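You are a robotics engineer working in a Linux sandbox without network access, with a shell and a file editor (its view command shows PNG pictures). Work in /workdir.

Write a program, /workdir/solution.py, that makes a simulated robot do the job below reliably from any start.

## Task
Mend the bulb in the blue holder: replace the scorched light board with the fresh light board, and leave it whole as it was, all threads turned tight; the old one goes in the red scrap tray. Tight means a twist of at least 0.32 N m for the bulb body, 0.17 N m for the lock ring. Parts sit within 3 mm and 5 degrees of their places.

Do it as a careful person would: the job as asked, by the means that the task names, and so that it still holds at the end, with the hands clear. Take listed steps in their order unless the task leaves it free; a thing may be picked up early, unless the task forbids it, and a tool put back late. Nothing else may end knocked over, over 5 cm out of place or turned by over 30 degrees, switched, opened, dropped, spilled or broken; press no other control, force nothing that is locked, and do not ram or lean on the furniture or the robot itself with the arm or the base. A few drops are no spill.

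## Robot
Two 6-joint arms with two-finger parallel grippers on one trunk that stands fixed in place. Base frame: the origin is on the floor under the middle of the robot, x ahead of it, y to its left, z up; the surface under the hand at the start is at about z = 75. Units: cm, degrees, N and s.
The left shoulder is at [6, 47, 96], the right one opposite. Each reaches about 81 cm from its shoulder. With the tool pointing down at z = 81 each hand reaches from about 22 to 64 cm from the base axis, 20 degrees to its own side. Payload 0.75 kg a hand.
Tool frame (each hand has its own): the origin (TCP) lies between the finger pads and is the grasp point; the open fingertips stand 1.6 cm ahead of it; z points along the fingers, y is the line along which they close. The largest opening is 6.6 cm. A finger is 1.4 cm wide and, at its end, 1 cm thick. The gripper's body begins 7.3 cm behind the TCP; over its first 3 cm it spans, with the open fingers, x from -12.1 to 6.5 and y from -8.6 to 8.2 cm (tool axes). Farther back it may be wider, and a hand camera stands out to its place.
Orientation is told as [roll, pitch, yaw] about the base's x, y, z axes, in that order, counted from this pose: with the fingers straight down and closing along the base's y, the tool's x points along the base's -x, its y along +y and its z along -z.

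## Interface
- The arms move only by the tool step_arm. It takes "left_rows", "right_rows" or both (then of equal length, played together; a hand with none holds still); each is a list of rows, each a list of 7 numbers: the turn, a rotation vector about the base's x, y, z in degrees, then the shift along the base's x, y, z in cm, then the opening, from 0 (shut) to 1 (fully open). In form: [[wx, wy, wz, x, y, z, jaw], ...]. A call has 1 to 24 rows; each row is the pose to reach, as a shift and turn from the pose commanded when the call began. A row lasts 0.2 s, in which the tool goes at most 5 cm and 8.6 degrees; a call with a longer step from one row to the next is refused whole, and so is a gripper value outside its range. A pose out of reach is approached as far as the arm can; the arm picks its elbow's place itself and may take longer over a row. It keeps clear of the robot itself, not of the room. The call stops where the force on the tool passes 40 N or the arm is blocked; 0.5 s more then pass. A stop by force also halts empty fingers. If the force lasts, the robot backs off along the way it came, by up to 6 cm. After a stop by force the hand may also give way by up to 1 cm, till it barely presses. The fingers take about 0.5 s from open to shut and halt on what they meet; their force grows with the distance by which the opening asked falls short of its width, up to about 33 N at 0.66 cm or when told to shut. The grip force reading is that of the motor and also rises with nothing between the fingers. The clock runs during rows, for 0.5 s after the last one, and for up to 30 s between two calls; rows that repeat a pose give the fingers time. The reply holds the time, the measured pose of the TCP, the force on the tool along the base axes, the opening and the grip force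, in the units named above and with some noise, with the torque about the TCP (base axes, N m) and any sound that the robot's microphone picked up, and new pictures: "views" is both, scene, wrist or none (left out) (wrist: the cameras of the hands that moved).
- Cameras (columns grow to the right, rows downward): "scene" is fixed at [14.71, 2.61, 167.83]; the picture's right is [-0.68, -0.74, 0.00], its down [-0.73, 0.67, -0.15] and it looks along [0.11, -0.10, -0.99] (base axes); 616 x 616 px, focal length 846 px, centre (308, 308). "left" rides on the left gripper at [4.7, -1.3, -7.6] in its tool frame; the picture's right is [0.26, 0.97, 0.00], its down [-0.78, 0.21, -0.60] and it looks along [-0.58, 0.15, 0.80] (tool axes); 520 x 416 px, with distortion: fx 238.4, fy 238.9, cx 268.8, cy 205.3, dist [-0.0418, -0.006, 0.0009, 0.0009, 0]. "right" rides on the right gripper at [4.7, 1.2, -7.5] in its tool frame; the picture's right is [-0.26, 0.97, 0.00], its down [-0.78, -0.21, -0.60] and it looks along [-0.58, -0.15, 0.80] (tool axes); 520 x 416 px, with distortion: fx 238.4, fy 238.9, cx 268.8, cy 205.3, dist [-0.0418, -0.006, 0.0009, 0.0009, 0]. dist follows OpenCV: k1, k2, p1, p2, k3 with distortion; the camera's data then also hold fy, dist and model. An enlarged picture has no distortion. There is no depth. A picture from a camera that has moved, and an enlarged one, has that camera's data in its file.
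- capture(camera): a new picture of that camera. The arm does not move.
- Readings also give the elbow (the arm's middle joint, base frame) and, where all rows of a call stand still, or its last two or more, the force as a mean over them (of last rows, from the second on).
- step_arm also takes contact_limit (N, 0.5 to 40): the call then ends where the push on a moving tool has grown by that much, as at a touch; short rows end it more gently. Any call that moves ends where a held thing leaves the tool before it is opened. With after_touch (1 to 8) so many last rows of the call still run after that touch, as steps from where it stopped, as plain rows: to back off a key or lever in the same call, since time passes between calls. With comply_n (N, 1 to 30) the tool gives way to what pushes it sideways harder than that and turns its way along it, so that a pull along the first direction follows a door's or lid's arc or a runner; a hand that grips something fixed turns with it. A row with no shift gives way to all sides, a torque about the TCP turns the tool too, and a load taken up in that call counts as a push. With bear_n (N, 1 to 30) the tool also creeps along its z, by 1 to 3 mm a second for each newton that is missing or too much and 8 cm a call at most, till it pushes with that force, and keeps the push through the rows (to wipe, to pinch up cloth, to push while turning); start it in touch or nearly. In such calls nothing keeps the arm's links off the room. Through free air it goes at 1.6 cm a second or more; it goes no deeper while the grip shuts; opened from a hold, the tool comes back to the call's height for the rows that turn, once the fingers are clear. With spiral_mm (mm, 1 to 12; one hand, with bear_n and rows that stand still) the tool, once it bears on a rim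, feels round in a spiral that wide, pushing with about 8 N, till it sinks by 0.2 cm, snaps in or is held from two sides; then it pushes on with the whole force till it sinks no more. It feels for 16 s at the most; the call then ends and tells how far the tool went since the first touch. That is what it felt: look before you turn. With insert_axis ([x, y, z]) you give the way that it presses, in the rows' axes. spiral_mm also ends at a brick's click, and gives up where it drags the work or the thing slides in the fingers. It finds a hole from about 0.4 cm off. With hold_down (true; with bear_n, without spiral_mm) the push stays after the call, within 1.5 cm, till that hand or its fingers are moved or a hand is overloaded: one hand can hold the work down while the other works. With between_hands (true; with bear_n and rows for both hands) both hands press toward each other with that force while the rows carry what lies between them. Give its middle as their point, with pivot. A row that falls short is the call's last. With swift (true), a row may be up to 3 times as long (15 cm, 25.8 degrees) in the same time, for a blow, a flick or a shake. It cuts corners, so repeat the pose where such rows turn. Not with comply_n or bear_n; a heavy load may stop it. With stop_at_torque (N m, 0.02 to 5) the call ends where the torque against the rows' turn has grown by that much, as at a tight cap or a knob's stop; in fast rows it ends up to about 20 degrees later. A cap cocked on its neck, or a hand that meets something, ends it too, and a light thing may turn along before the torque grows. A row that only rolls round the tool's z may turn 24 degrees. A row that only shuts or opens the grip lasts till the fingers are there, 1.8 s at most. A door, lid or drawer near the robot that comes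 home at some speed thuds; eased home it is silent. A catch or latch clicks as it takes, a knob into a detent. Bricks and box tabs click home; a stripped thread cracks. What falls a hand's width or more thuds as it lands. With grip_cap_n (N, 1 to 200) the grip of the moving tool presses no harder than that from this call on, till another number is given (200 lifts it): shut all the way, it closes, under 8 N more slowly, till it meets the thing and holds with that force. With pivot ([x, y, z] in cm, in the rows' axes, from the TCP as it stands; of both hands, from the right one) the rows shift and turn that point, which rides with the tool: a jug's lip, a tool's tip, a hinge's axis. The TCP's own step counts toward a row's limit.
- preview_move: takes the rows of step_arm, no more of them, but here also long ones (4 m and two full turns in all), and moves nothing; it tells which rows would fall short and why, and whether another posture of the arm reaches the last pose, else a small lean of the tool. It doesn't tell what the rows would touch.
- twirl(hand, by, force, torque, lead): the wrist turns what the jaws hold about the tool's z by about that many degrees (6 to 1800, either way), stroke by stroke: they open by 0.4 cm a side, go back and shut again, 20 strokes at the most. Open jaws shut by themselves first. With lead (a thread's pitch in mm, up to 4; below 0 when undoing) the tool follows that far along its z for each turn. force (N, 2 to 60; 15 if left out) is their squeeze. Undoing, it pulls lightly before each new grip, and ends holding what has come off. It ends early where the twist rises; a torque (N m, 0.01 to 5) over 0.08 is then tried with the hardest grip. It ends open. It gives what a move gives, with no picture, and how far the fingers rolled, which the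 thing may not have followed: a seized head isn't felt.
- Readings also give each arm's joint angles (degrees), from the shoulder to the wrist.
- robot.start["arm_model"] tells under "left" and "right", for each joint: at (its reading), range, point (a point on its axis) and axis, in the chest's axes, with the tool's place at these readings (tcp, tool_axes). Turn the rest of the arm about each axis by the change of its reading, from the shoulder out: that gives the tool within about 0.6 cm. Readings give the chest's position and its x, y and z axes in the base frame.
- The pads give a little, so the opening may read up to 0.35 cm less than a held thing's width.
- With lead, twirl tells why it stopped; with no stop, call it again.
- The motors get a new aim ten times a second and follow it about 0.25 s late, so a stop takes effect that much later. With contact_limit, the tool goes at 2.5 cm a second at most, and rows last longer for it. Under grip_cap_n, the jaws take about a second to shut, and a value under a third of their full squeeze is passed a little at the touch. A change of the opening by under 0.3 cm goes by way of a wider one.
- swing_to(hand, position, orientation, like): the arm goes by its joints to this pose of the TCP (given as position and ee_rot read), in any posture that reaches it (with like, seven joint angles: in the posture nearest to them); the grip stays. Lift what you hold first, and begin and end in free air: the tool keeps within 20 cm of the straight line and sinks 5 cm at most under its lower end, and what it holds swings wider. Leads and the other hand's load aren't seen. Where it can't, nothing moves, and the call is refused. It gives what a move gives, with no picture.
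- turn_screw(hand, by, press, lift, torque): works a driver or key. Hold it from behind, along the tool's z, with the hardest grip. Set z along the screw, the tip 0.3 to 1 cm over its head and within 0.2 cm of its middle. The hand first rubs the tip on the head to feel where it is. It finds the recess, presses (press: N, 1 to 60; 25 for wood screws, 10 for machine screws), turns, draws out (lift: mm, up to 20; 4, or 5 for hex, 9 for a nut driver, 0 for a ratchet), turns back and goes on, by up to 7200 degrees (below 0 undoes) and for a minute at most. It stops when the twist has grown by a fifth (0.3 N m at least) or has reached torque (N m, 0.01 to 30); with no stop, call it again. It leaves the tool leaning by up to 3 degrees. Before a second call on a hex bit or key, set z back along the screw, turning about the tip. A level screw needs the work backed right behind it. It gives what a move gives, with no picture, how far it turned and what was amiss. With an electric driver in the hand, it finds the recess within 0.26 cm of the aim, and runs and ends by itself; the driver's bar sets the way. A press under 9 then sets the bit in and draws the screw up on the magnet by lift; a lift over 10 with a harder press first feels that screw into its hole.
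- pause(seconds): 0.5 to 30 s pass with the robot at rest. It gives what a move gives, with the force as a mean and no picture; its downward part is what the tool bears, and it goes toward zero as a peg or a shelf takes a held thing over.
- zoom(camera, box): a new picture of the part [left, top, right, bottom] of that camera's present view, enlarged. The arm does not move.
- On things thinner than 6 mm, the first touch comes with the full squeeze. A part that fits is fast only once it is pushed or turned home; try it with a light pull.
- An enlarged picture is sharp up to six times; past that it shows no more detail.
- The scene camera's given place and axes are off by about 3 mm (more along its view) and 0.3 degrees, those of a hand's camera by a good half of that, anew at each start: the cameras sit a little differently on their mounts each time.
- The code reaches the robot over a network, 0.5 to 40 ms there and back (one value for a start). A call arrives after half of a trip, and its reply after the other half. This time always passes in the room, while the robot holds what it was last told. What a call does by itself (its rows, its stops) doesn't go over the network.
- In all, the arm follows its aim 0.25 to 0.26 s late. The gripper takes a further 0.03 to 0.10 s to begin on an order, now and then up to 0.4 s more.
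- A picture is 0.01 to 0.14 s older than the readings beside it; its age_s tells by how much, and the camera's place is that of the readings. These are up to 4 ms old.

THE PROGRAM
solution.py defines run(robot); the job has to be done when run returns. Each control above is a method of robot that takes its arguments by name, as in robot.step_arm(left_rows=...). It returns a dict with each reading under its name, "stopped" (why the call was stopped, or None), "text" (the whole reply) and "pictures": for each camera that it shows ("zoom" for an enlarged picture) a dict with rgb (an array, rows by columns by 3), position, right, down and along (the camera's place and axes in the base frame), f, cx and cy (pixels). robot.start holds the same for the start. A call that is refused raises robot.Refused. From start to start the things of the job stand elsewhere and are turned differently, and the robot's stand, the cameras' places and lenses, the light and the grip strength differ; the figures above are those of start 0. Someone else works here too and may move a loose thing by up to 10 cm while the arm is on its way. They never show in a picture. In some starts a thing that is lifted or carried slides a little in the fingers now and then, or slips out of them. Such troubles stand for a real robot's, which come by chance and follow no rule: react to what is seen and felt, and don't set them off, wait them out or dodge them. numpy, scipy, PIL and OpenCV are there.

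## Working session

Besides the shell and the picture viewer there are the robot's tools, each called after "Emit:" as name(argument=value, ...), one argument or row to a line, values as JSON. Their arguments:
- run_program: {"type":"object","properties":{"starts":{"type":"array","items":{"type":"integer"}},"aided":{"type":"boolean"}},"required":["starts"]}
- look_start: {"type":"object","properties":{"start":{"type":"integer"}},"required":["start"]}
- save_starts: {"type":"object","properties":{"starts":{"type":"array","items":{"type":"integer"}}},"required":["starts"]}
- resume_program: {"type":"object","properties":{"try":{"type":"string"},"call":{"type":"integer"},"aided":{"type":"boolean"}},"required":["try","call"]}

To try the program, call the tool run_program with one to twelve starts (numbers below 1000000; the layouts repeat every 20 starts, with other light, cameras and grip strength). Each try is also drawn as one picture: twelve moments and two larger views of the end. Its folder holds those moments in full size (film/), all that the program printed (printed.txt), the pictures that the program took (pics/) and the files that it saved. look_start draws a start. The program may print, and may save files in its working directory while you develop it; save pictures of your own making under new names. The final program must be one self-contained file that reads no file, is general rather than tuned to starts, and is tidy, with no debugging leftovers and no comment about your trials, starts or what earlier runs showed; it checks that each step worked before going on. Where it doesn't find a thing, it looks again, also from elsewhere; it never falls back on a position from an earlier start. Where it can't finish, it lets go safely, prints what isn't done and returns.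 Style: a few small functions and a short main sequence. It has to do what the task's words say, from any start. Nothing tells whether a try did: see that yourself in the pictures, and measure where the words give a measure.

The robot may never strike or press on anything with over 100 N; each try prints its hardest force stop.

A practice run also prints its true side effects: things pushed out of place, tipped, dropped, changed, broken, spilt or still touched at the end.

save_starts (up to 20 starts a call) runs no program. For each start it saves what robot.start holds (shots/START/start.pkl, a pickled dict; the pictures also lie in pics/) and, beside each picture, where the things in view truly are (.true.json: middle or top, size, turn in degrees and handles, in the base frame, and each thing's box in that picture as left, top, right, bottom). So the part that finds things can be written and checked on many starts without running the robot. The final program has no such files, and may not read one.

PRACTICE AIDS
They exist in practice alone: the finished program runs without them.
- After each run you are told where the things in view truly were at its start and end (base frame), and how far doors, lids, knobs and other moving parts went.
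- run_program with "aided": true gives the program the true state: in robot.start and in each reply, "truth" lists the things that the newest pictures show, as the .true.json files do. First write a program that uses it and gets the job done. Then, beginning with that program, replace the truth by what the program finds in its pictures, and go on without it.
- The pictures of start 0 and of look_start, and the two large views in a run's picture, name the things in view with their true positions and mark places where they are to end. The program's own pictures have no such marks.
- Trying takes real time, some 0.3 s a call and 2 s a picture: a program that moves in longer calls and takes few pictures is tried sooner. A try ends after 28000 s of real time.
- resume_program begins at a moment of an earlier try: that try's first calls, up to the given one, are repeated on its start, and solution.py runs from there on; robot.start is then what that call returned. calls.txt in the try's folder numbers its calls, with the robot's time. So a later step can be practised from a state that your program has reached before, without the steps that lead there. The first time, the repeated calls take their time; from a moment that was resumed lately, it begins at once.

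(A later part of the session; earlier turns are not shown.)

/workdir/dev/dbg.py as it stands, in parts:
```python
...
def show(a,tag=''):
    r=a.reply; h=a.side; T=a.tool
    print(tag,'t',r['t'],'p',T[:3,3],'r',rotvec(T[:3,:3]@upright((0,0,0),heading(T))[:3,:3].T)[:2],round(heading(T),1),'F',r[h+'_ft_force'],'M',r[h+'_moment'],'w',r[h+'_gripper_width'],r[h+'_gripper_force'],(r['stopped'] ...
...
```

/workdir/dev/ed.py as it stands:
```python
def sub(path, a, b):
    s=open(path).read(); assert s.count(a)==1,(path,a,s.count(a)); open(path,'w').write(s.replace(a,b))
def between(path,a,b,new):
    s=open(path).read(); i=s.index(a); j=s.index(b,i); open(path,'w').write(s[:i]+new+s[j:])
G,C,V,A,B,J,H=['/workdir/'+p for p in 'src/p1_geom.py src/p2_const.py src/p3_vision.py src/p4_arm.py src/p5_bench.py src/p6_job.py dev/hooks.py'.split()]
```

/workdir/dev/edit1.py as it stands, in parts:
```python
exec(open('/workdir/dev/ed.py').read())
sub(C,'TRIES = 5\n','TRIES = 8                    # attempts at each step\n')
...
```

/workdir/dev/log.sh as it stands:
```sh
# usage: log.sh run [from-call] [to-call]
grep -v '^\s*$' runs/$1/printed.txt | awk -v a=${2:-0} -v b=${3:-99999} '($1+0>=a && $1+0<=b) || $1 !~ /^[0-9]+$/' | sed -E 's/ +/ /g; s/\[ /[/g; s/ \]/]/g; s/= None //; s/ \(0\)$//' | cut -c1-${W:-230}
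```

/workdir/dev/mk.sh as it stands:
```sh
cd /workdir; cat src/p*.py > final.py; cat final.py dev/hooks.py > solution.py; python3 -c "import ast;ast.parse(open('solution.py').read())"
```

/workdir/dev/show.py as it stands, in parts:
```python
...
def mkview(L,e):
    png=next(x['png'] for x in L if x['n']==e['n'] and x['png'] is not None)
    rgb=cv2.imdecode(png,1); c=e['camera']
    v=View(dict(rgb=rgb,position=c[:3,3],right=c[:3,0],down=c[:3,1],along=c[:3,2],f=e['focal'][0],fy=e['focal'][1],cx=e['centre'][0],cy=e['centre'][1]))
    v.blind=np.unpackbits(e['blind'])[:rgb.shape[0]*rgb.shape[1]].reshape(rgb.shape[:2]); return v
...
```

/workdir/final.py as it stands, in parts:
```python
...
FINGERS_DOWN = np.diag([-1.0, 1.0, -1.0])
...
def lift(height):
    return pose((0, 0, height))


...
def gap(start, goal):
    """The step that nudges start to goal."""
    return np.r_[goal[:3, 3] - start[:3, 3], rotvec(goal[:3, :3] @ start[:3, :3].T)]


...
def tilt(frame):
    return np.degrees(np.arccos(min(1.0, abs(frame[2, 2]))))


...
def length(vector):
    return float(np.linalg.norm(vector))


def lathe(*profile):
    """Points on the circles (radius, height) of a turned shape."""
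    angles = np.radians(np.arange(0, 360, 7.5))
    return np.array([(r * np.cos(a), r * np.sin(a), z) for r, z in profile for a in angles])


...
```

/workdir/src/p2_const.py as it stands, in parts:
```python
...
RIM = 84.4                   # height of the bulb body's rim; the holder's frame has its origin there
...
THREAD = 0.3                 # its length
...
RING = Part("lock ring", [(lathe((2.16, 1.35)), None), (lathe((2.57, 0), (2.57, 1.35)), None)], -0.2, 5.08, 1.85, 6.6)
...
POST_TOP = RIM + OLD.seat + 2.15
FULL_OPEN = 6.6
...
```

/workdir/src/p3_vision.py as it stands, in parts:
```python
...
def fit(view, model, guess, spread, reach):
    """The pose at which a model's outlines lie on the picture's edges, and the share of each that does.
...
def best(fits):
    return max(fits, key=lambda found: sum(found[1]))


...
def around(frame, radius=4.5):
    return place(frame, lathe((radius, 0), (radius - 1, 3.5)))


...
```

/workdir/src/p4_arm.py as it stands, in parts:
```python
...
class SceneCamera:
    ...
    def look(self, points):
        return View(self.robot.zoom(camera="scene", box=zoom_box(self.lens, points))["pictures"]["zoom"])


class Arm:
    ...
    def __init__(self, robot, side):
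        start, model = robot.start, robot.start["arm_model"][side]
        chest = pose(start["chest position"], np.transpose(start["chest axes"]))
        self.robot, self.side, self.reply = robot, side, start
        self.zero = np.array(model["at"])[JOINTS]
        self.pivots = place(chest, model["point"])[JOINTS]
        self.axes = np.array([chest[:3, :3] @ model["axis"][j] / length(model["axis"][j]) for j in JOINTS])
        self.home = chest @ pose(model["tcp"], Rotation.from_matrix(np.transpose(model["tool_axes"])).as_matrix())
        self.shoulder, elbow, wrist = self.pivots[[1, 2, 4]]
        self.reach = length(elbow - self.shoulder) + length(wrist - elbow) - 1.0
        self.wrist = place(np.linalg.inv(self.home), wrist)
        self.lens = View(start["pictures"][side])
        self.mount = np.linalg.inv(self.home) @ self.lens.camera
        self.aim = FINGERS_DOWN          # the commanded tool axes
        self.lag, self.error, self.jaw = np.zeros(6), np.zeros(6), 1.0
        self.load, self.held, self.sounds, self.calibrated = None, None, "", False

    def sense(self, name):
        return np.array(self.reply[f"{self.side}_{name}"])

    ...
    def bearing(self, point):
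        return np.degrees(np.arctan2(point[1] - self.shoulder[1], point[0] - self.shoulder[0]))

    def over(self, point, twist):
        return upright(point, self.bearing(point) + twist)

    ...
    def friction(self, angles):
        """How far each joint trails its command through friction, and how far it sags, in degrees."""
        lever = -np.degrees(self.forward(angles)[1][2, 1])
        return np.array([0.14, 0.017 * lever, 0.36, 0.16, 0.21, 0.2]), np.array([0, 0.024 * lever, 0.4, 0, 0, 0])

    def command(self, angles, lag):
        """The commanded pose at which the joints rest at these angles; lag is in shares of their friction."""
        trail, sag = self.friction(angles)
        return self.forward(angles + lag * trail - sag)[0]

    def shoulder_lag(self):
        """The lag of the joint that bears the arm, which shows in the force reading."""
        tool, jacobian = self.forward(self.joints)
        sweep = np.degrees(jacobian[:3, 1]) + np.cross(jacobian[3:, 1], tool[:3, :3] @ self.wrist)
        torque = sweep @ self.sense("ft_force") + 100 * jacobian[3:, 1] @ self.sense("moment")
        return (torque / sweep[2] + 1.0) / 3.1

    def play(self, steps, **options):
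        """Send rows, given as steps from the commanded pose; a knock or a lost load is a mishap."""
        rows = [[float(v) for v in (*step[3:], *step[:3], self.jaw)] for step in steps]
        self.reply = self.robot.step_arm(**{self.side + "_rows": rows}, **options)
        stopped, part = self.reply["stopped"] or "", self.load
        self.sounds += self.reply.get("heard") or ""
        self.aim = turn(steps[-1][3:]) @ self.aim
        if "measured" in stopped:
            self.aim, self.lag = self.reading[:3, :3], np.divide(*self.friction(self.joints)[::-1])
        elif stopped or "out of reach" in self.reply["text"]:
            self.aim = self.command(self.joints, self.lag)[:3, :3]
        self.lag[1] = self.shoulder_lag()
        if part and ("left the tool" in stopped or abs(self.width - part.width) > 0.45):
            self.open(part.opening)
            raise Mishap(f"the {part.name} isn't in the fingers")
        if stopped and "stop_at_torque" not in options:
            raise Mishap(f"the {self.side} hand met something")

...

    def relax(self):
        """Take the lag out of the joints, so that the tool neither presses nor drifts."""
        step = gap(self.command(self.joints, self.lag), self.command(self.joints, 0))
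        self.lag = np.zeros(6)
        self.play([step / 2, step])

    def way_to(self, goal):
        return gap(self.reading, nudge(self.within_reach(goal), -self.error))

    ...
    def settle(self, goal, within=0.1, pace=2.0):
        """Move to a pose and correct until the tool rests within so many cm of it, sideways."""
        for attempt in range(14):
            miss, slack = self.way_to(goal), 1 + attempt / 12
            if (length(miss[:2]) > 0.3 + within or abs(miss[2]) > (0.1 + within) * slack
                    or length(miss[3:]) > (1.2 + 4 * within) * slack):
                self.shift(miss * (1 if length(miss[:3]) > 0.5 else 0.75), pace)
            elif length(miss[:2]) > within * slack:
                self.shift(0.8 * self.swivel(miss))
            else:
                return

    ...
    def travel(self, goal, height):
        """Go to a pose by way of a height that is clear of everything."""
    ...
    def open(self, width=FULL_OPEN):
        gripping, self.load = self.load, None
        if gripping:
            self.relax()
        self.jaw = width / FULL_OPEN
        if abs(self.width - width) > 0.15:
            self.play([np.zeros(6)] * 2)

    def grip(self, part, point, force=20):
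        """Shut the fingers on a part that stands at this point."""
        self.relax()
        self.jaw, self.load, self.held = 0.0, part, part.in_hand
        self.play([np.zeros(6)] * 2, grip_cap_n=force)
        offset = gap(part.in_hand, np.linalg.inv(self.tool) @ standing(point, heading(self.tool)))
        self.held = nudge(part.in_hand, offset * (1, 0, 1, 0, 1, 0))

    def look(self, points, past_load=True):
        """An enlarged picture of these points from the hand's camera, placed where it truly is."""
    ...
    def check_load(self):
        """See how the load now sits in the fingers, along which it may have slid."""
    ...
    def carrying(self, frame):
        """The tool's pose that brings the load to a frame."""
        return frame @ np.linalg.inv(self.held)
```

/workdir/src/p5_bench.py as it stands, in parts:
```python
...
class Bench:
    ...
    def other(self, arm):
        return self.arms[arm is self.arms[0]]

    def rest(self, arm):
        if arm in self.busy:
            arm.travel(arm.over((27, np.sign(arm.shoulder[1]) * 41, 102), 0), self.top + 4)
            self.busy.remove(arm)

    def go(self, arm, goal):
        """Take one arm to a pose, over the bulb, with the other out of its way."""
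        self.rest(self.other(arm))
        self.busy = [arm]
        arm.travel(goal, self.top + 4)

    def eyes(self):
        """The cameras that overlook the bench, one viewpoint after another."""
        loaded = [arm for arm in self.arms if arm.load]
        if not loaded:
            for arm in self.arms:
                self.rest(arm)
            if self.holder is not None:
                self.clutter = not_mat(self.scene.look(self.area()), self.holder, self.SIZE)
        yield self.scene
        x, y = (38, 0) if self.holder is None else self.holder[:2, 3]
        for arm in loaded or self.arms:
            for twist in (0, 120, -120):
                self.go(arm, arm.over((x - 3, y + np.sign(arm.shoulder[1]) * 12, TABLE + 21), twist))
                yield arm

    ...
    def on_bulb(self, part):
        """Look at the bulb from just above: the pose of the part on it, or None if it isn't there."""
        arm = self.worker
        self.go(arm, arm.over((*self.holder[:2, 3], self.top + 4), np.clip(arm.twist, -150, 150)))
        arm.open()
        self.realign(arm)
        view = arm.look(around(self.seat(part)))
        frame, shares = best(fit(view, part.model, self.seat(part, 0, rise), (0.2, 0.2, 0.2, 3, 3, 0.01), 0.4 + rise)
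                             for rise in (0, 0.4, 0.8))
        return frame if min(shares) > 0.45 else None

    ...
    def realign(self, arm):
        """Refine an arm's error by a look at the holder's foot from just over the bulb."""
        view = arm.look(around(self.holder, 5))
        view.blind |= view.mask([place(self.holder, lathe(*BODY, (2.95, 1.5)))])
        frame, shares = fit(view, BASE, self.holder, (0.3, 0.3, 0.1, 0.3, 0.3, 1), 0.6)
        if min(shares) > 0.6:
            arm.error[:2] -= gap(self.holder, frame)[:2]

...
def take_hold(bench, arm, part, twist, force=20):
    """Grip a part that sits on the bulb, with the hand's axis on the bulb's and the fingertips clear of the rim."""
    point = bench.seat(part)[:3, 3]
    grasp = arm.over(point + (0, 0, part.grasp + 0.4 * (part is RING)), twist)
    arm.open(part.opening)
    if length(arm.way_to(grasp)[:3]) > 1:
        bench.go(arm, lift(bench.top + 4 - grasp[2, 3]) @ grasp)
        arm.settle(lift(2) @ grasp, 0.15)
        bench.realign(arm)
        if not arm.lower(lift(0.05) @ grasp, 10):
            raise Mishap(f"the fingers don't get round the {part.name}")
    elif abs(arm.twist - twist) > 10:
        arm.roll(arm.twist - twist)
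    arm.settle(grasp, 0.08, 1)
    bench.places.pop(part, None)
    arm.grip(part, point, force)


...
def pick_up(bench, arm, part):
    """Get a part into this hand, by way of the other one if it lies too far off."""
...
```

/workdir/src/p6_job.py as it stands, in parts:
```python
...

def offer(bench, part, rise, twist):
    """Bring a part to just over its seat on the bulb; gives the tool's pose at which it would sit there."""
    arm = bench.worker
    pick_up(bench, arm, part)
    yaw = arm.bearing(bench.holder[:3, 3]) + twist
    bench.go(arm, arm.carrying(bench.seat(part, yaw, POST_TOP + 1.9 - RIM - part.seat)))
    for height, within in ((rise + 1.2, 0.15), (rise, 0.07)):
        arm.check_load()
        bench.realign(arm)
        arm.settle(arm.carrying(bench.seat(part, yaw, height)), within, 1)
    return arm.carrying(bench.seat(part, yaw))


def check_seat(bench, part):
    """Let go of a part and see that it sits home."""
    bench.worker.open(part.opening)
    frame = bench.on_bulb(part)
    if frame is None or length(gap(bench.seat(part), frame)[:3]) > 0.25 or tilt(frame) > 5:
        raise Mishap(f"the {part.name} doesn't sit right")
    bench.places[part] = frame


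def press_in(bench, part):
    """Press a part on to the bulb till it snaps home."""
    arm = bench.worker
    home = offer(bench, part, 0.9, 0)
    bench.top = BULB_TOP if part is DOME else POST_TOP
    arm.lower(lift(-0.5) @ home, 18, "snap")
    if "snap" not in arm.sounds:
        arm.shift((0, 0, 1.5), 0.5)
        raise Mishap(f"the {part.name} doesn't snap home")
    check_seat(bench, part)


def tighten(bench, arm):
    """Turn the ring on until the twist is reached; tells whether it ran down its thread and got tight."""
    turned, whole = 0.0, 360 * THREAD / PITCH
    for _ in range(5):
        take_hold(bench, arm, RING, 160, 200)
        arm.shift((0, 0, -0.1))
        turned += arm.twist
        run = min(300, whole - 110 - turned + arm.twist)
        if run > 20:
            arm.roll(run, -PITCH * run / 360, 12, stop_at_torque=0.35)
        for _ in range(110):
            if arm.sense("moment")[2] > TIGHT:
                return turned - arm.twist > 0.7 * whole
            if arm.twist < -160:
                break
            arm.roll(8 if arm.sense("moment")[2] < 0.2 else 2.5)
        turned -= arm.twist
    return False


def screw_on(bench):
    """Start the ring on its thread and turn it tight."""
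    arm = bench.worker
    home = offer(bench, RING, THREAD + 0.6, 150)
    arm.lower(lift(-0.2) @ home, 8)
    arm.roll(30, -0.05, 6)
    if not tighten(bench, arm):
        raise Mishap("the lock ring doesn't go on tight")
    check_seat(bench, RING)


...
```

```bash
cd /workdir; W=200 sh dev/log.sh 028_start2 395 545 | grep -v 'locate' | cut -c1-170
```

```text
418 443 roll 2 tool [41.26 0.56 87.] t2.2 tw-78 F[6.5 -7. 3.7] Mz0.34 w5.03 TRUE [41. 0.5 84.2] t0 y-142.0 (0) BODY -72.0
419 444 roll 2 tool [41.26 0.59 86.87] t2.4 tw-80 F[5. -5.1 2.9] Mz0.38 w5.03 TRUE [41. 0.5 84.2] t0 y-145.0 (0) BODY -73.0
420 444 roll 2 tool [41.34 0.53 87.07] t1.9 tw-83 F[8.1 -9.4 4.4] Mz0.36 w5.03 TRUE [41. 0.5 84.2] t0 y-147.0 (0) BODY -73.0
421 445 roll 2 tool [41.37 0.5 87.1] t1.8 tw-85 F[7.2 -7.7 4.9] Mz0.36 w5.03 TRUE [41. 0.5 84.2] t0 y-149.0 (0) BODY -73.0
422 446 roll 2 tool [41.27 0.57 86.85] t2.2 tw-87 F[7.2 -8.1 3.9] Mz0.41 w5.03 TRUE [41. 0.5 84.2] t0 y-151.0 (0) BODY -75.0
423 447 roll 2 tool [41.29 0.55 86.84] t2.2 tw-89 F[5.8 -7.7 1.9] Mz0.50 w5.03 TRUE [41. 0.5 84.2] t0 y-153.0 (0) BODY -77.0
424 448 roll 2 tool [41.47 0.35 87.31] t1.2 tw-92 F[7.1 -9.1 -1.] Mz0.54 w5.02 TRUE [41. 0.5 84.2] t0 y-155.0 (0) BODY -79.0
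425 448 roll 2 tool [41.34 0.56 86.86] t1.9 tw-94 F[-5. 6.8 -0.8] Mz0.60 w5.05 TRUE [41. 0.5 84.2] t0 y-157.0 (0) BODY -81.0
425 448 < tighten = True 
427 451 TEXT left hand out of reach, approached as far as the arm can: row 1 (row 1: the arm is stretched; short by 0.0 cm and 4.0 degrees)
430 453 < realign left [-0. -0.04 -0.01] [1. 0.97]
431 453 < on_bulb lock ring = [40.87 0.4 84.32] t10.2 fit [0.04 0.02 0.12 -8.35 5.85 -0.] [0.5 0.79] TRUE [41. 0.5 84.2] t0 y-157.0
431 453 MISHAP the lock ring doesn't sit right
431 453 > recover 
431 453 > screw_on 
431 453 > search lock ring
445 466 < realign left [0.1 0.04 0.03] [1. 0.98]
446 466 < on_bulb lock ring = [40.51 0.57 84.67] t13.0 fit [-0.32 0.19 0.47 -9.34 -9.06 -0.] [0.52 0.84] TRUE [41. 0.5 84.2] t0 y-157.0
446 466 < search = [40.51 0.57 84.67] t13.0 
446 466 > fetch left lock ring
461 477 lower [[40.48 0.47 86.51] t0.0 10] True 10 6.95:1 6.94:0 6.94:0 6.94:1 6.81:1 6.80:2 6.44:1 | tool [40.47 0.42 86.44] t1.3 tw12 F[3. -4.4 1.2] Mz0.01 w6.62 
463 480 grip moved [0.05 0.17 -0.2 0.42 0.16 0.1]
464 481 STOP stopped in row 4 (left hand): the held thing left the tool; the commanded pose is now the measu
466 484 MISHAP the lock ring isn't in the fingers
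466 484 > recover 
466 484 > screw_on 
466 484 > search lock ring
479 495 < realign left [-0.05 0. 0.03] [1. 0.99]
480 495 < on_bulb lock ring = [40.82 0.36 84.32] t2.3 fit [-0.01 -0.02 0.12 -1.15 1.95 -0.] [0.64 0.73] TRUE [41. 0.5 84.2] t0 y-157.0
480 495 < search = [40.82 0.36 84.32] t2.3 
480 495 > take_off left lock ring
486 501 < realign left [0.01 -0.03 0.03] [1. 1.]
493 507 lower [[40.83 0.38 86.5] t0.0 10] True 7 7.99:1 7.60:2 7.16:2 6.93:2 6.76:1 6.71:-1 6.48:1 | tool [40.87 0.38 86.48] t1.1 tw-158 F[-6.6 8.4 0.6] Mz0.02 w6.58 
495 509 < take_hold left tool [40.87 0.34 86.6] t1.2 tw-158 F[9.2 -12.1 0.7] Mz-0.02 w5.01 TRUE [41. 0.5 84.2] t0 y-157.0
497 515 roll -300 tool [40.8 0.31 86.74] t1.8 tw162 F[-8.4 11.7 -3.4] Mz-0.09 w5.04 TRUE [41. 0.5 84.3] t0 y162.0 (0) BODY -81.0
499 518 open moved [0.13 -0.18 0.63 -0.46 -0.23 0.3]
504 526 < take_hold left tool [40.87 0.39 86.74] t0.3 tw-158 F[1.8 -2.5 4.] Mz0.03 w5.03 TRUE [41. 0.5 84.3] t0 y162.0
506 532 roll -300 tool [40.84 0.36 86.83] t1.3 tw162 F[-8.9 11. -1.9] Mz-0.02 w5.03 TRUE [41. 0.5 84.4] t0 y119.0 (0) BODY -81.0
514 543 grip moved [0.06 -0.09 0.33 -0.22 0.03 0.]
514 543 < take_hold left tool [40.96 0.32 86.83] t0.3 tw-158 F[-3.7 4.5 0.2] Mz-0.01 w5.04 TRUE [41. 0.5 84.4] t0 y119.0
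516 549 roll -300 tool [40.92 0.27 87.27] t1.6 tw163 F[0.4 -2. 1.] Mz0.00 w5.08 TRUE [41.1 0.5 84.9] t3 y78.0 (0) BODY -81.0
521 553 pull [10] True 5 7.25:-1 7.53:-2 7.65:-1 7.66:-1 8.20:-0 | tool [40.96 0.3 88.2] t1.4 tw163 F[-6.5 9.8 -0.5] Mz0.00 w5.08 TRUE [41.1 0.5 85.9] t3 y78.0
524 555 < check_load left held [-0.12 0. 0.42 0.21 2.76 -0.] [0.48 0.58] -> [41. 0.38 88.31] t5.8 TRUE [41.2 0.5 88.3] t5 y68.0
525 555 < realign left [-0.08 -0.01 -0.05] [1. 0.99]
527 557 < check_load left held [-0.08 -0. 0.37 0.53 3.11 0.01] [0.48 0.63] -> [40.9 0.21 86.43] t5.2 TRUE [41. 0.4 86.4] t4 y68.0
528 557 < realign left [0.04 0.02 0.] [1. 0.97]
535 563 lower [[40.87 0.18 86.21] t3.2 8] False 4 6.79:2 6.79:5 6.79:7 6.78:10 | tool [40.87 0.22 86.78] t1.2 tw153 F[-2.9 4.4 9.5] Mz0.05 w5.07 TRUE [41. 0.5 84.5] t0 y6
536 564 roll 30 tool [40.78 0.21 86.71] t1.9 tw123 F[0. -0.7 15.3] Mz0.06 w5.04 TRUE [41. 0.5 84.5] t0 y37.0 (0) BODY -81.0
536 564 > tighten left
537 566 STOP stopped in row 2 (left hand): the held thing left the tool; the commanded pose is now the measu
537 566 MISHAP the left hand met something
537 566 > recover 
537 566 > screw_on 
537 566 > search lock ring
538 567 STOP stopped in row 1 (left hand): the held thing left the tool; the commanded pose is now the measu
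538 567 MISHAP the left hand met something
538 567 > recover 
538 567 > screw_on 
538 567 > search lock ring
```

```bash
cd /workdir; for r in 028_start2 028_start6 028_start18; do echo $r; W=200 sh dev/log.sh $r | grep -B6 -m1 BODY | cut -c1-190; done; echo; W=200 sh dev/log.sh 028_start2 284 418 | grep -v 'locate' | cut -c1-170
```

```text
028_start2
280 290 < search = [40.8 0.44 84.4] t1.4 
280 290 > take_off left lock ring
284 295 < realign left [-0.04 0. 0.02] [1. 0.99]
290 299 lower [[40.83 0.38 86.5] t0.0 10] True 6 7.75:1 7.44:2 7.04:1 7.01:2 6.65:2 6.10:1 | tool [40.75 0.55 86.1] t0.9 tw-158 F[5.6 -5.1 1.4] Mz0.02 w6.61 
295 303 settle 0.08 (9 -9 14|0.3) (-12 21 29|0.6) (5 -14 8|0.8) (-7 8 4|0.2) (2 -1 -18|0.2)
297 306 < take_hold left tool [40.82 0.45 86.5] t0.2 tw-158 F[-2.6 4.5 -0.7] Mz-0.03 w5.08 TRUE [41. 0.5 84.6] t0 y-72.0
299 312 roll -300 tool [40.88 0.31 86.42] t1.5 tw162 F[11.4 -15.8 -0.5] Mz-0.04 w5.01 TRUE [41. 0.5 84.6] t0 y-110.0 (0) BODY 34.0
028_start6
472 494 lower [[46.03 -4.54 86.5] t0.0 10] True 7 7.87:3 7.35:3 6.74:-1 6.67:-1 6.64:2 6.61:2 6.30:-0 | tool [45.98 -4.6 86.3] t0.7 tw-156 F[-7.7 -6.5 -0.2] Mz0.00 w6.54 
477 499 grip moved [0.03 0.22 0.58 0.19 -0.3 0.21]
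477 499 < take_hold right tool [46.12 -4.38 87.2] t0.8 tw-156 F[-9.4 -9.1 -0.4] Mz0.01 w5.02 TRUE [46. -4.5 84.5] t0 y122.0
486 514 < realign right [-0.01 0.05 0.01] [1. 0.99]
491 518 lower [[46.03 -4.54 86.5] t0.0 10] True 5 7.78:3 7.33:2 7.07:3 6.72:1 6.51:2 | tool [46.05 -4.56 86.51] t1.3 tw-156 F[2.3 3. 2.] Mz0.03 w6.61 
493 520 < take_hold right tool [46.09 -4.5 86.5] t1.4 tw-156 F[-1.7 -1.4 -0.4] Mz0.00 w5.02 TRUE [46. -4.5 84.5] t0 y81.0
495 526 roll -300 tool [46.09 -4.57 87.32] t2.3 tw163 F[-10.4 -11.2 -1.2] Mz-0.03 w5.02 TRUE [46. -4.5 85.3] t2 y40.0 (0) BODY -49.0
028_start18

284 295 < realign left [-0.04 0. 0.02] [1. 0.99]
290 299 lower [[40.83 0.38 86.5] t0.0 10] True 6 7.75:1 7.44:2 7.04:1 7.01:2 6.65:2 6.10:1 | tool [40.75 0.55 86.1] t0.9 tw-158 F[5.6 -5.1 1.4] Mz0.02 w6.61 
295 303 settle 0.08 (9 -9 14|0.3) (-12 21 29|0.6) (5 -14 8|0.8) (-7 8 4|0.2) (2 -1 -18|0.2)
297 306 < take_hold left tool [40.82 0.45 86.5] t0.2 tw-158 F[-2.6 4.5 -0.7] Mz-0.03 w5.08 TRUE [41. 0.5 84.6] t0 y-72.0
299 312 roll -300 tool [40.88 0.31 86.42] t1.5 tw162 F[11.4 -15.8 -0.5] Mz-0.04 w5.01 TRUE [41. 0.5 84.6] t0 y-110.0 (0) BODY 34.0
302 318 rollback moved [-0.08 0.19 -1.36]
306 321 settle 0.08 (13 -1 14|0.3) (10 1 6|0.3) (10 2 4|0.4) (-4 -4 5|0.7)
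308 324 < take_hold left tool [40.78 0.45 86.45] t0.7 tw-158 F[-1.5 2.5 0.3] Mz-0.03 w5.04 TRUE [41. 0.5 84.7] t0 y-161.0
310 330 roll -300 tool [40.82 0.39 86.36] t0.8 tw161 F[0.9 -1.6 -6.5] Mz-0.04 w5.04 TRUE [41. 0.5 84.7] t0 y159.0 (0) BODY 115.0
313 336 rollback moved [-0.08 0.29 -1.86]
318 341 grip moved [-0.02 0.05 -0.17 0.11 0.17 -0.]
318 341 < take_hold left tool [40.81 0.42 86.32] t0.2 tw-158 F[9. -11. 1.8] Mz0.02 w5.03 TRUE [41. 0.5 84.6] t0 y95.0
320 347 roll -300 tool [40.84 0.4 86.66] t1.3 tw162 F[-4.2 4.6 -1.8] Mz0.00 w5.05 TRUE [41. 0.5 85.] t2 y53.0 (0) BODY 117.0
328 353 pull [10] True 8 6.66:-2 6.69:-3 6.75:-2 6.91:-3 7.09:-3 7.14:-4 7.62:-3 | tool [40.74 0.47 87.62] t1.2 tw162 F[-2. 2.9 -2.6] Mz-0.03 w5.05 TRUE [40.9 0.6 85.9] t
331 355 < check_load left held [-0.1 0. -0.21 0.6 -1.82 0.] [0.46 0.54] -> [40.97 0.3 89.01] t2.3 TRUE [41.1 0.4 89.] t2 y43.0
332 355 < realign left [-0.01 -0. -0.05] [1. 0.99]
336 359 < check_load left held [-0.04 0.01 -0.29 1.12 -0.29 -0.02] [0.48 0.56] -> [40.78 0.34 86.5] t1.8 TRUE [40.9 0.4 86.4] t1 y43.0
337 359 < realign left [0.11 -0.03 0.14] [1. 0.99]
341 363 lower [[40.87 0.36 85.56] t1.2 8] False 3 6.35:7 6.35:7 6.35:10 | tool [40.74 0.41 86.35] t1.2 tw152 F[0.4 0.4 10.] Mz0.00 w5.05 TRUE [41. 0.5 84.7] t0 y43.0
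342 364 roll 30 tool [40.74 0.41 86.33] t1.9 tw122 F[-8.8 11.9 8.5] Mz0.07 w5.05 TRUE [41. 0.5 84.6] t0 y13.0 (0) BODY 101.0
342 364 > tighten left
344 367 open moved [0.28 -0.4 1.51 -1.37 -0.96 -0.47]
349 370 < realign left [-0.13 0.07 0.03] [1. 0.99]
355 375 lower [[40.83 0.38 86.5] t0.0 10] True 6 7.66:2 7.28:3 6.89:1 6.70:1 6.63:0 6.38:-0 | tool [40.77 0.4 86.38] t0.9 tw162 F[-8.3 9.6 -0.2] Mz0.04 w6.60 
357 377 grip moved [0.11 -0.1 0.27 -0.29 -0.09 0.1]
357 377 < take_hold left tool [40.88 0.3 86.65] t1.2 tw162 F[0.2 1.3 -0.2] Mz0.01 w5.07 TRUE [41. 0.5 84.6] t0 y14.0
359 384 roll 300 tool [40.94 0.34 86.57] t0.5 tw-137 F[4.7 -6.7 2.7] Mz0.04 w5.07 TRUE [41. 0.5 84.5] t0 y73.0 (0) BODY 101.0
368 395 < take_hold left tool [40.87 0.43 86.45] t0.3 tw162 F[8.6 -9.8 5.6] Mz-0.03 w5.01 TRUE [41. 0.5 84.5] t0 y49.0
370 401 HEARD snap
370 401 roll 287 tool [40.82 0.33 86.37] t1.6 tw-124 F[6.6 -9.4 6.6] Mz0.05 w5.02 TRUE [41. 0.5 84.4] t0 y123.0 (0) BODY 91.0
377 406 open moved [0. -0.04 0.34 -0.28 -0.03 -0.2]
382 413 settle 0.08 (8 -5 -1|0.6) (3 3 31|0.6) (9 2 30|0.4) (3 4 -15|0.2)
384 416 grip moved [0.12 -0.17 0.48 -0.48 -0.14 -0.]
384 416 < take_hold left tool [40.93 0.17 87.08] t0.4 tw162 F[-6.4 9.3 0.] Mz-0.01 w5.05 TRUE [41. 0.5 84.4] t0 y88.0
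418 443 roll 2 tool [41.26 0.56 87.] t2.2 tw-78 F[6.5 -7. 3.7] Mz0.34 w5.03 TRUE [41. 0.5 84.2] t0 y-142.0 (0) BODY -72.0
```

```bash
cd /workdir; W=200 sh dev/log.sh 028_start6 345 580 | grep -v 'locate' | cut -c1-175; awk '$1>=477 && $1<=481' runs/028_start6/trace.txt | sed -E 's/ +/ /g' | cut -c1-230
```

```text
346 357 settle 0.07 (7 3 -2|0.3) (-21 -26 5|0.5) (14 16 34|1.2) (3 -12 -31|0.2) (-9 -22 -34|0.6) (-5 -4 -16|0.5)
354 363 lower [[46.01 -4.6 85.83] t1.2 8] False 8 6.74:1 6.73:0 6.48:0 6.37:5 6.37:6 6.37:7 6.36:10 | tool [46.1 -4.57 86.36] t1.4 tw154 F[6.6 8.1 9.8] Mz-0.03 w5.12 TRUE [46.
355 364 roll 30 tool [46.1 -4.6 86.29] t2.0 tw125 F[9.5 10. 8.1] Mz0.09 w5.10 TRUE [46. -4.5 84.4] t0 y164.0 (0) 
355 364 > tighten right
362 372 grip moved [0.16 0.06 -0.05 0.23 -0.22 0.]
362 372 < take_hold right tool [46.18 -4.5 86.32] t0.6 tw164 F[-1.2 -2.2 0.5] Mz-0.02 w5.08 TRUE [46. -4.5 84.5] t0 y164.0
364 380 roll 300 tool [46.05 -4.4 86.28] t1.2 tw-136 F[-2.4 -1.4 0.] Mz0.07 w5.08 TRUE [46. -4.5 84.3] t0 y-135.0 (0) 
371 390 rollback moved [-0.02 0.1 0.9]
378 396 MISHAP the lock ring isn't in the fingers
378 396 > recover 
379 397 > screw_on 
379 397 > search lock ring
394 411 < realign right [0.06 -0.02 0.04] [1. 0.98]
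395 411 < on_bulb lock ring = [45.99 -4.57 84.39] t1.3 fit [-0.04 -0.04 0.19 -1.16 0.48 -0.] [0.64 0.62] TRUE [46. -4.5 84.3] t0 y-167.0
395 411 < search = [45.99 -4.57 84.39] t1.3 
395 411 > take_off right lock ring
399 416 < realign right [-0.07 -0.01 0.05] [1. 0.99]
405 420 lower [[46.03 -4.54 86.5] t0.0 10] True 6 8.01:3 7.35:2 7.30:3 7.04:2 6.74:1 6.53:2 | tool [46.02 -4.62 86.53] t1.2 tw-156 F[2.1 0.7 1.7] Mz0.01 w6.59 
407 422 < take_hold right tool [46.03 -4.67 86.54] t1.1 tw-156 F[10.6 11.2 3.1] Mz-0.02 w5.00 TRUE [46. -4.5 84.3] t0 y-167.0
409 428 roll -300 tool [45.91 -4.63 86.61] t2.1 tw164 F[-0.8 -0.3 0.2] Mz-0.01 w5.00 TRUE [46. -4.5 84.4] t0 y152.0 (0) 
411 431 open moved [0.21 0.06 0.57 -0.19 -0.31 0.19]
418 440 MISHAP the lock ring isn't in the fingers
418 440 > recover 
419 442 > screw_on 
419 442 > search lock ring
434 455 < realign right [0.09 0.02 0.03] [1. 0.98]
435 455 < on_bulb lock ring = [45.97 -4.59 84.57] t2.0 fit [-0.06 -0.06 0.37 -1.99 0.21 0.] [0.57 0.7] TRUE [46. -4.5 84.4] t0 y152.0
435 455 < search = [45.97 -4.59 84.57] t2.0 
435 455 > take_off right lock ring
439 460 < realign right [-0.06 -0. 0.02] [1. 0.99]
447 466 lower [[46.03 -4.54 86.5] t0.0 10] True 8 7.75:2 7.35:0 7.27:2 6.96:3 6.77:1 6.69:2 6.07:1 | tool [45.93 -4.63 86.07] t1.0 tw-156 F[6. 5.4 1.2] Mz0.01 w6.60 
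454 471 settle 0.08 (12 12 35|0.3) (8 7 15|0.3) (-16 -12 49|0.4) (6 26 17|1.0) (-23 -16 -49|0.4) (1 9 -31|0.6) (2 7 6|0.4)
456 473 < take_hold right tool [46.01 -4.57 86.39] t0.3 tw-156 F[-2.3 -2. 0.4] Mz-0.02 w5.06 TRUE [46. -4.5 84.4] t0 y152.0
458 480 roll -300 tool [45.88 -4.43 87.3] t1.3 tw163 F[-5.3 -5.2 0.9] Mz-0.01 w5.06 TRUE [45.9 -4.4 85.4] t2 y112.0 (0) 
460 482 open moved [0.11 0.08 0.17 0.35 -0.27 0.11]
465 489 < realign right [-0.02 -0.04 0.04] [1. 0.99]
472 494 lower [[46.03 -4.54 86.5] t0.0 10] True 7 7.87:3 7.35:3 6.74:-1 6.67:-1 6.64:2 6.61:2 6.30:-0 | tool [45.98 -4.6 86.3] t0.7 tw-156 F[-7.7 -6.5 -0.2] Mz0.00 w6.54 
477 499 grip moved [0.03 0.22 0.58 0.19 -0.3 0.21]
477 499 < take_hold right tool [46.12 -4.38 87.2] t0.8 tw-156 F[-9.4 -9.1 -0.4] Mz0.01 w5.02 TRUE [46. -4.5 84.5] t0 y122.0
486 514 < realign right [-0.01 0.05 0.01] [1. 0.99]
491 518 lower [[46.03 -4.54 86.5] t0.0 10] True 5 7.78:3 7.33:2 7.07:3 6.72:1 6.51:2 | tool [46.05 -4.56 86.51] t1.3 tw-156 F[2.3 3. 2.] Mz0.03 w6.61 
493 520 < take_hold right tool [46.09 -4.5 86.5] t1.4 tw-156 F[-1.7 -1.4 -0.4] Mz0.00 w5.02 TRUE [46. -4.5 84.5] t0 y81.0
495 526 roll -300 tool [46.09 -4.57 87.32] t2.3 tw163 F[-10.4 -11.2 -1.2] Mz-0.03 w5.02 TRUE [46. -4.5 85.3] t2 y40.0 (0) BODY -49.0
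499 530 pull [10] True 4 7.30:-1 7.66:-0 7.66:-2 8.12:-0 | tool [46.18 -4.47 88.12] t2.3 tw164 F[-7.8 -6.2 -0.5] Mz-0.03 w5.02 TRUE [46. -4.4 86.1] t2 y41.0
502 532 < check_load right held [-0.09 -0.05 0.09 0.16 0.08 -0.] [0.46 0.63] -> [46.13 -4.61 88.17] t2.8 TRUE [46. -4.6 88.1] t2 y30.0
503 532 < realign right [0.06 -0.02 0.04] [1. 0.98]
505 534 < check_load right held [-0.04 -0.02 -0. 0.09 1.08 -0.] [0.53 0.52] -> [46.09 -4.38 86.52] t2.2 TRUE [46. -4.4 86.3] t1 y31.0
506 534 < realign right [-0.01 0.06 0.05] [1. 0.98]
512 539 settle 0.07 (-11 -21 3|0.6) (-1 10 30|0.6) (2 26 18|0.6) (-6 14 5|0.4) (-18 -8 -5|0.8) (1 0 -10|0.8)
520 545 lower [[46.1 -4.54 85.85] t1.1 8] False 8 6.81:0 6.52:-1 6.52:0 6.51:3 6.50:8 6.50:7 6.50:11 | tool [46.12 -4.57 86.5] t1.9 tw154 F[4.7 5.4 10.8] Mz-0.01 w5.02 TRUE [4
521 547 roll 30 tool [46.13 -4.64 86.44] t2.5 tw124 F[6.3 6.1 10.2] Mz0.09 w5.06 TRUE [46. -4.5 84.5] t0 y1.0 (0) BODY -49.0
521 547 > tighten right
523 549 open moved [0.36 0.49 1.3 1.28 -1.11 0.02]
528 552 < realign right [0.01 -0.04 0.06] [1. 0.99]
536 558 lower [[46.03 -4.54 86.5] t0.0 10] True 8 8.14:2 6.89:-1 6.96:0 6.88:1 6.72:1 6.61:2 6.42:-1 | tool [45.99 -4.6 86.42] t1.6 tw164 F[-9.6 -9.5 -1.4] Mz0.00 w6.65 
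538 561 grip moved [0.09 0.07 0.27 0.22 -0.22 0.01]
538 561 < take_hold right tool [46.08 -4.53 86.69] t1.9 tw164 F[-3.7 -4.2 -0.5] Mz-0.01 w5.06 TRUE [46. -4.5 84.5] t0 y1.0
540 567 roll 300 tool [46.01 -4.48 86.61] t2.0 tw-136 F[-0.1 -0.9 -0.3] Mz0.06 w5.06 TRUE [46. -4.5 84.4] t0 y60.0 (0) BODY -49.0
546 573 open moved [0.06 0.19 0.37 0.57 0.1 -0.38]
552 582 < take_hold right tool [46.01 -4.56 86.2] t0.6 tw163 F[-8.7 -9.4 -4.1] Mz0.02 w5.08 TRUE [46. -4.5 84.4] t0 y27.0
554 584 STOP stopped in row 5 (right hand): the torque grew by the amount asked; the commanded pose is now t
554 584 roll 278 tool [46.01 -4.54 86.19] t1.1 tw130 F[-8.7 -8.9 -0.4] Mz0.01 w5.10 TRUE [46. -4.5 84.3] t0 y-6.0 (0) BODY -80.0
477 r grip 2 step [0. 0. 0. 0. 0. 0.] tool [46.12 -4.38 87.2 ] q [ 45.93 57.51 32.19 1.29 91.1 156.1 ] lag [0. 1.09 0. 0. 0. 0. ] F [-9.4 -9.1 -0.4] w 5.02
478 r roll 5 step [ 0. 0. 0. -0.22 -0.65 19.99] tool [46.11 -4.34 87.19] q [ 46.08 57.41 32.39 0.99 90.89 136.62] lag [ 0. 0.54 0. 0. 0. -1. ] F [3.7 5.2 2.2] w 5.02
479 r roll 20 step [ 0. 0. 0.12 -3.34 -9.7 299.82] tool [46.32 -4.38 87.62] q [ 45.62 56.59 33.19 1.78 90.11 -163.61] lag [ 0. 0.96 0. 0. 0. -1. ] F [ -9.4 -11.1 -1.2] w 5.03
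480 r relax 2 step [ 0.08 0.08 0.97 0.68 -0.66 -0.2 ] tool [46.33 -4.35 87.52] q [ 45.59 56.58 33.39 1.91 89.81 -163.78] lag [ 0. -0.65 0. 0. 0. 0. ] F [ 9.8 11.4 0.2] w 5.03
481 r open 2 step [0. 0. 0. 0. 0. 0.] tool [46.25 -4.35 87.57] q [ 45.61 56.63 33.19 2. 90.17 -163.76] lag [0. 0.24 0. 0. 0. 0. ] F [-3.2 -2.7 -1.2] w 6.61
```

```bash
cd /workdir; cat > dev/ringon.py <<'EOF'
import sys,glob
sys.path.insert(0,'/workdir/dev')
exec(open('/workdir/dev/show.py').read().split("if __name__")[0])
np.set_printoptions(precision=2,suppress=True,linewidth=200)
TOP=[(lathe((2.16,1.35)),None),(lathe((2.57,1.35)),None)]
TOP2=[(lathe((2.14,1.35)),None),(lathe((2.54,1.35)),None)]
for run in sorted(glob.glob('/workdir/runs/028*/log.pkl'))+sorted(glob.glob('/workdir/runs/03*/log.pkl')):
    L=pickle.load(open(run,'rb')); seen=set()
    for e in L:
        if e['who']=='<genexpr>' and tuple(e['spread'])[:3]==(0.2,0.2,0.2) and e['n'] not in seen:
            seen.add(e['n']); v=mkview(L,e); t=e['truth'].get('lock ring')
            seat=e['guess'].copy(); seat[2,3]=RIM+RING.seat
            out=[]
            for model,sp in ((RING.model,(.2,.2,.2,1,1,.01)),(TOP,(.1,.1,.3,1,1,.01))):
                f,s=best(fit(v,model,lift(r)@seat,sp,0.3) for r in (0,.4))
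                out.append('%s %s'%(gap(seat,f)[:5],np.array(s)))
            print(run.split('/')[-2][4:],e['n'],e['model'][:5],None if not t else np.array(t['centre'])[2]-.7-84.2,*out,sep=' | ')
EOF
python3 dev/ringon.py | sed -E 's/ +/ /g'
```

```text
start18 | 278 | fresh | -9.200000000000003 | [-0.04 0. 0.15 -0.43 0.73] [0.32 0.49] | [-0.22 0.16 0.54 -1.23 -1.42] [0.27 0.32]
start18 | 374 | lock | 0.0 | [-0.02 -0.02 0.09 -1.23 0.14] [0.57 0.63] | [-0.01 0.02 0.03 -1.07 -0.11] [0.59 0.56]
start18 | 389 | lock | 0.0 | [-0.03 0.08 -0.04 -0.56 0.24] [0.62 0.61] | [-0.03 0.08 -0.04 -0.27 0.37] [0.67 0.55]
start2 | 225 | fresh | None | [-0.01 -0.01 0.1 0.24 0.18] [0.33 0.46] | [-0.19 0.09 0.03 -0.45 -0.61] [0.24 0.39]
start2 | 280 | lock | 0.29999999999999716 | [-0.02 0.07 0.2 -0.81 0.19] [0.65 0.62] | [-0.01 0.06 0.19 -0.56 0.08] [0.65 0.58]
start2 | 431 | lock | 0.0 | [ 0.02 0.02 0.01 0.18 -0.4 ] [0.61 0.61] | [ 0.02 0.02 0.02 0.36 -0.39] [0.6 0.49]
start2 | 446 | lock | 0.0 | [-0.07 0.07 -0.02 -0.46 1.46] [0.61 0.74] | [-0.02 0.05 -0.08 -0.16 0.68] [0.64 0.65]
start2 | 480 | lock | 0.0 | [ 0. -0.01 0.11 -0.74 1.1 ] [0.6 0.68] | [ 0.03 -0.01 0.09 -0.3 0.74] [0.64 0.61]
start2 | 554 | lock | 0.29999999999999716 | [-0.05 0.03 0.3 -0.37 1.49] [0.59 0.62] | [ 0. 0.02 0.26 -0.25 0.76] [0.65 0.57]
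start2 | 673 | lock | 0.0 | [-0.05 -0.02 0.06 -1.65 0.39] [0.65 0.78] | [-0.02 0.02 0.01 -0.27 0.25] [0.7 0.61]
start2 | 713 | dome | None | [-0.13 0.31 0.04 -0.91 0.05] [0. 0.2] | [ 0.08 0.32 0.42 -0.45 0.28] [0. 0.13]
start6 | 289 | fresh | None | [-0.09 -0.09 0.29 -0.91 1.02] [0.38 0.39] | [-0.19 -0.11 0.44 0.5 -0.1 ] [0.34 0.2 ]
start6 | 395 | lock | 0.09999999999999432 | [-0.04 -0.03 0.18 -0.75 0.39] [0.6 0.62] | [-0.01 0. 0.12 -0.03 0.62] [0.62 0.66]
start6 | 435 | lock | 0.19999999999998863 | [-0.05 -0.04 0.33 -1.38 -0.09] [0.56 0.76] | [-0.01 0.01 0.26 -0.36 0.29] [0.61 0.67]
start6 | 636 | lock | -0.10000000000000853 | [-0.02 0.05 0.15 -0.96 0.96] [0.61 0.81] | [-0.01 0.06 0.12 -0.56 0.58] [0.68 0.6 ]
start6 | 673 | dome | None | [0. 0. 0. 0. 0.] [0. 0.] | [0. 0. 0. 0. 0.] [0. 0.]
```

```bash
cd /workdir; mkdir -p old/c5 && cp src/*.py old/c5/; python3 - <<'EOF'
exec(open('/workdir/dev/ed.py').read())
sub(V,"key=lambda found: sum(found[1])","key=lambda found: min(found[1])")
between(A,"    def relax(self):","    def way_to","""    def anchor(self, goal):
        \"\"\"Command a nearby pose outright, so that the commanded axes are known exactly again.\"\"\"
        angles = Rotation.from_matrix(goal[:3, :3] @ FINGERS_DOWN).as_euler("xyz", degrees=True)
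        self.reply = self.robot.swing_to(hand=self.side, position=goal[:3, 3].tolist(), orientation=angles.tolist(),
                                         like=self.sense("joint angles").tolist())
        self.aim, self.adrift = goal[:3, :3], False

""")
sub(A,"""        self.aim = FINGERS_DOWN          # the commanded tool axes
""","""        self.aim, self.adrift = FINGERS_DOWN, True       # the commanded tool axes; whether they are only guessed
""")
sub(A,"        return (torque / sweep[2] + 1.0) / 3.1","        return np.clip((torque / sweep[2] + 1.0) / 3.1, -1.2, 1.2)")
between(A,"""        if "measured" in stopped:""","""        self.lag[1] = self.shoulder_lag()
        if part""","""        if stopped or "out of reach" in self.reply["text"]:
            if "measured" in stopped:
                self.lag = np.divide(*self.friction(self.joints)[::-1])
            self.aim, self.adrift = self.command(self.joints, self.lag)[:3, :3], True
""")
sub(A,"""        gripping, self.load = self.load, None
        if gripping:
            self.relax()
        self.jaw = width / FULL_OPEN
""","""        self.load, self.jaw = None, width / FULL_OPEN
""")
sub(A,"""        self.relax()
        self.jaw, self.load""","""        self.jaw, self.load""")
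between(B,"    def rest(self, arm):","    def eyes","""    def rest(self, arm):
        if arm in self.busy:
            goal = arm.over((27, np.sign(arm.shoulder[1]) * 41, 102), 0)
            arm.travel(goal, self.top + 4)
            if arm.adrift:
                arm.anchor(goal)
            self.busy.remove(arm)

    def go(self, arm, goal):
        \"\"\"Take one arm to a pose, over the bulb, with the other out of its way.\"\"\"
        self.rest(self.other(arm))
        if arm.adrift:
            self.rest(arm)
        self.busy = [arm]
        arm.travel(goal, self.top + 4)

""")
sub(B,"""(0.2, 0.2, 0.2, 3, 3, 0.01), 0.4 + rise)
                             for rise in (0, 0.4, 0.8))""","""spread, 0.3 + rise / 2)
                             for rise in (0, 0.4, 0.8))""")
sub(B,"""        view = arm.look(around(self.seat(part)))
""","""        view, spread = arm.look(around(self.seat(part))), (0.2, 0.2, 0.2, 1.5, 1.5, 0.01)
""")
EOF
sh dev/mk.sh; grep -n "twist\b" src/p4_arm.py | head; grep -rn "swing_to" dev/*.py old/*.py | head -5
```

```text
51:    def twist(self):
89:    def over(self, point, twist):
90:        return upright(point, self.bearing(point) + twist)
207:        spin = self.twist - wrap(heading(goal) - self.bearing(goal[:3, 3]))
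dev/x1.py:7:            r=robot.swing_to(hand=side,position=[34,-24,100],orientation=[0,0,40],like=[float(x) for x in a.sense('joint angles')]); a.reply=r
dev/x2.py:4:    r=robot.swing_to(hand=side,position=[34,-24,100],orientation=[0,0,40],like=[float(x) for x in a.sense('joint angles')]); a.reply=r
```

```bash
cd /workdir; python3 - <<'EOF'
exec(open('/workdir/dev/ed.py').read())
sub(A,"for attempt in range(14):","for attempt in range(24):")
sub(B,"    if length(arm.way_to(grasp)[:3]) > 1:","    if arm.adrift or length(arm.way_to(grasp)[:3]) > 1.5:")
between(J,"def offer(","def check_seat","""def offer(bench, part, twist):
    \"\"\"Bring a part to just over its seat on the bulb; gives the tool's pose at which it would sit there.\"\"\"
    arm = bench.worker
    pick_up(bench, arm, part)
    yaw = arm.bearing(bench.holder[:3, 3]) + twist
    bench.go(arm, arm.carrying(bench.seat(part, yaw, POST_TOP + 1.9 - RIM - part.seat)))
    for height, within in ((2.2, 0.15), (1.0, 0.07)):
        arm.check_load()
        bench.realign(arm)
        arm.settle(arm.carrying(bench.seat(part, yaw, height - part.seat)), within, 1)
    return arm.carrying(bench.seat(part, yaw))


""")
sub(J,"offer(bench, part, 0.9, 0)","offer(bench, part, 0)")
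sub(J,"offer(bench, RING, THREAD + 0.6, 150)","offer(bench, RING, 150)")
sub(J,"""    frame = bench.on_bulb(part)
    if frame is None or length(gap(bench.seat(part), frame)[:3]) > 0.25 or tilt(frame) > 5:""","""    frame = bench.on_bulb(part)
    if (frame is None or length(gap(bench.seat(part), frame)[:3]) > 0.25 or tilt(frame) > 5
            or "pop" in bench.worker.sounds.split("snap")[-1]):""")
sub(J,"for _ in range(5):\n        take_hold","for _ in range(7):\n        take_hold")
EOF
sh dev/mk.sh
```

```text
(no output)
```

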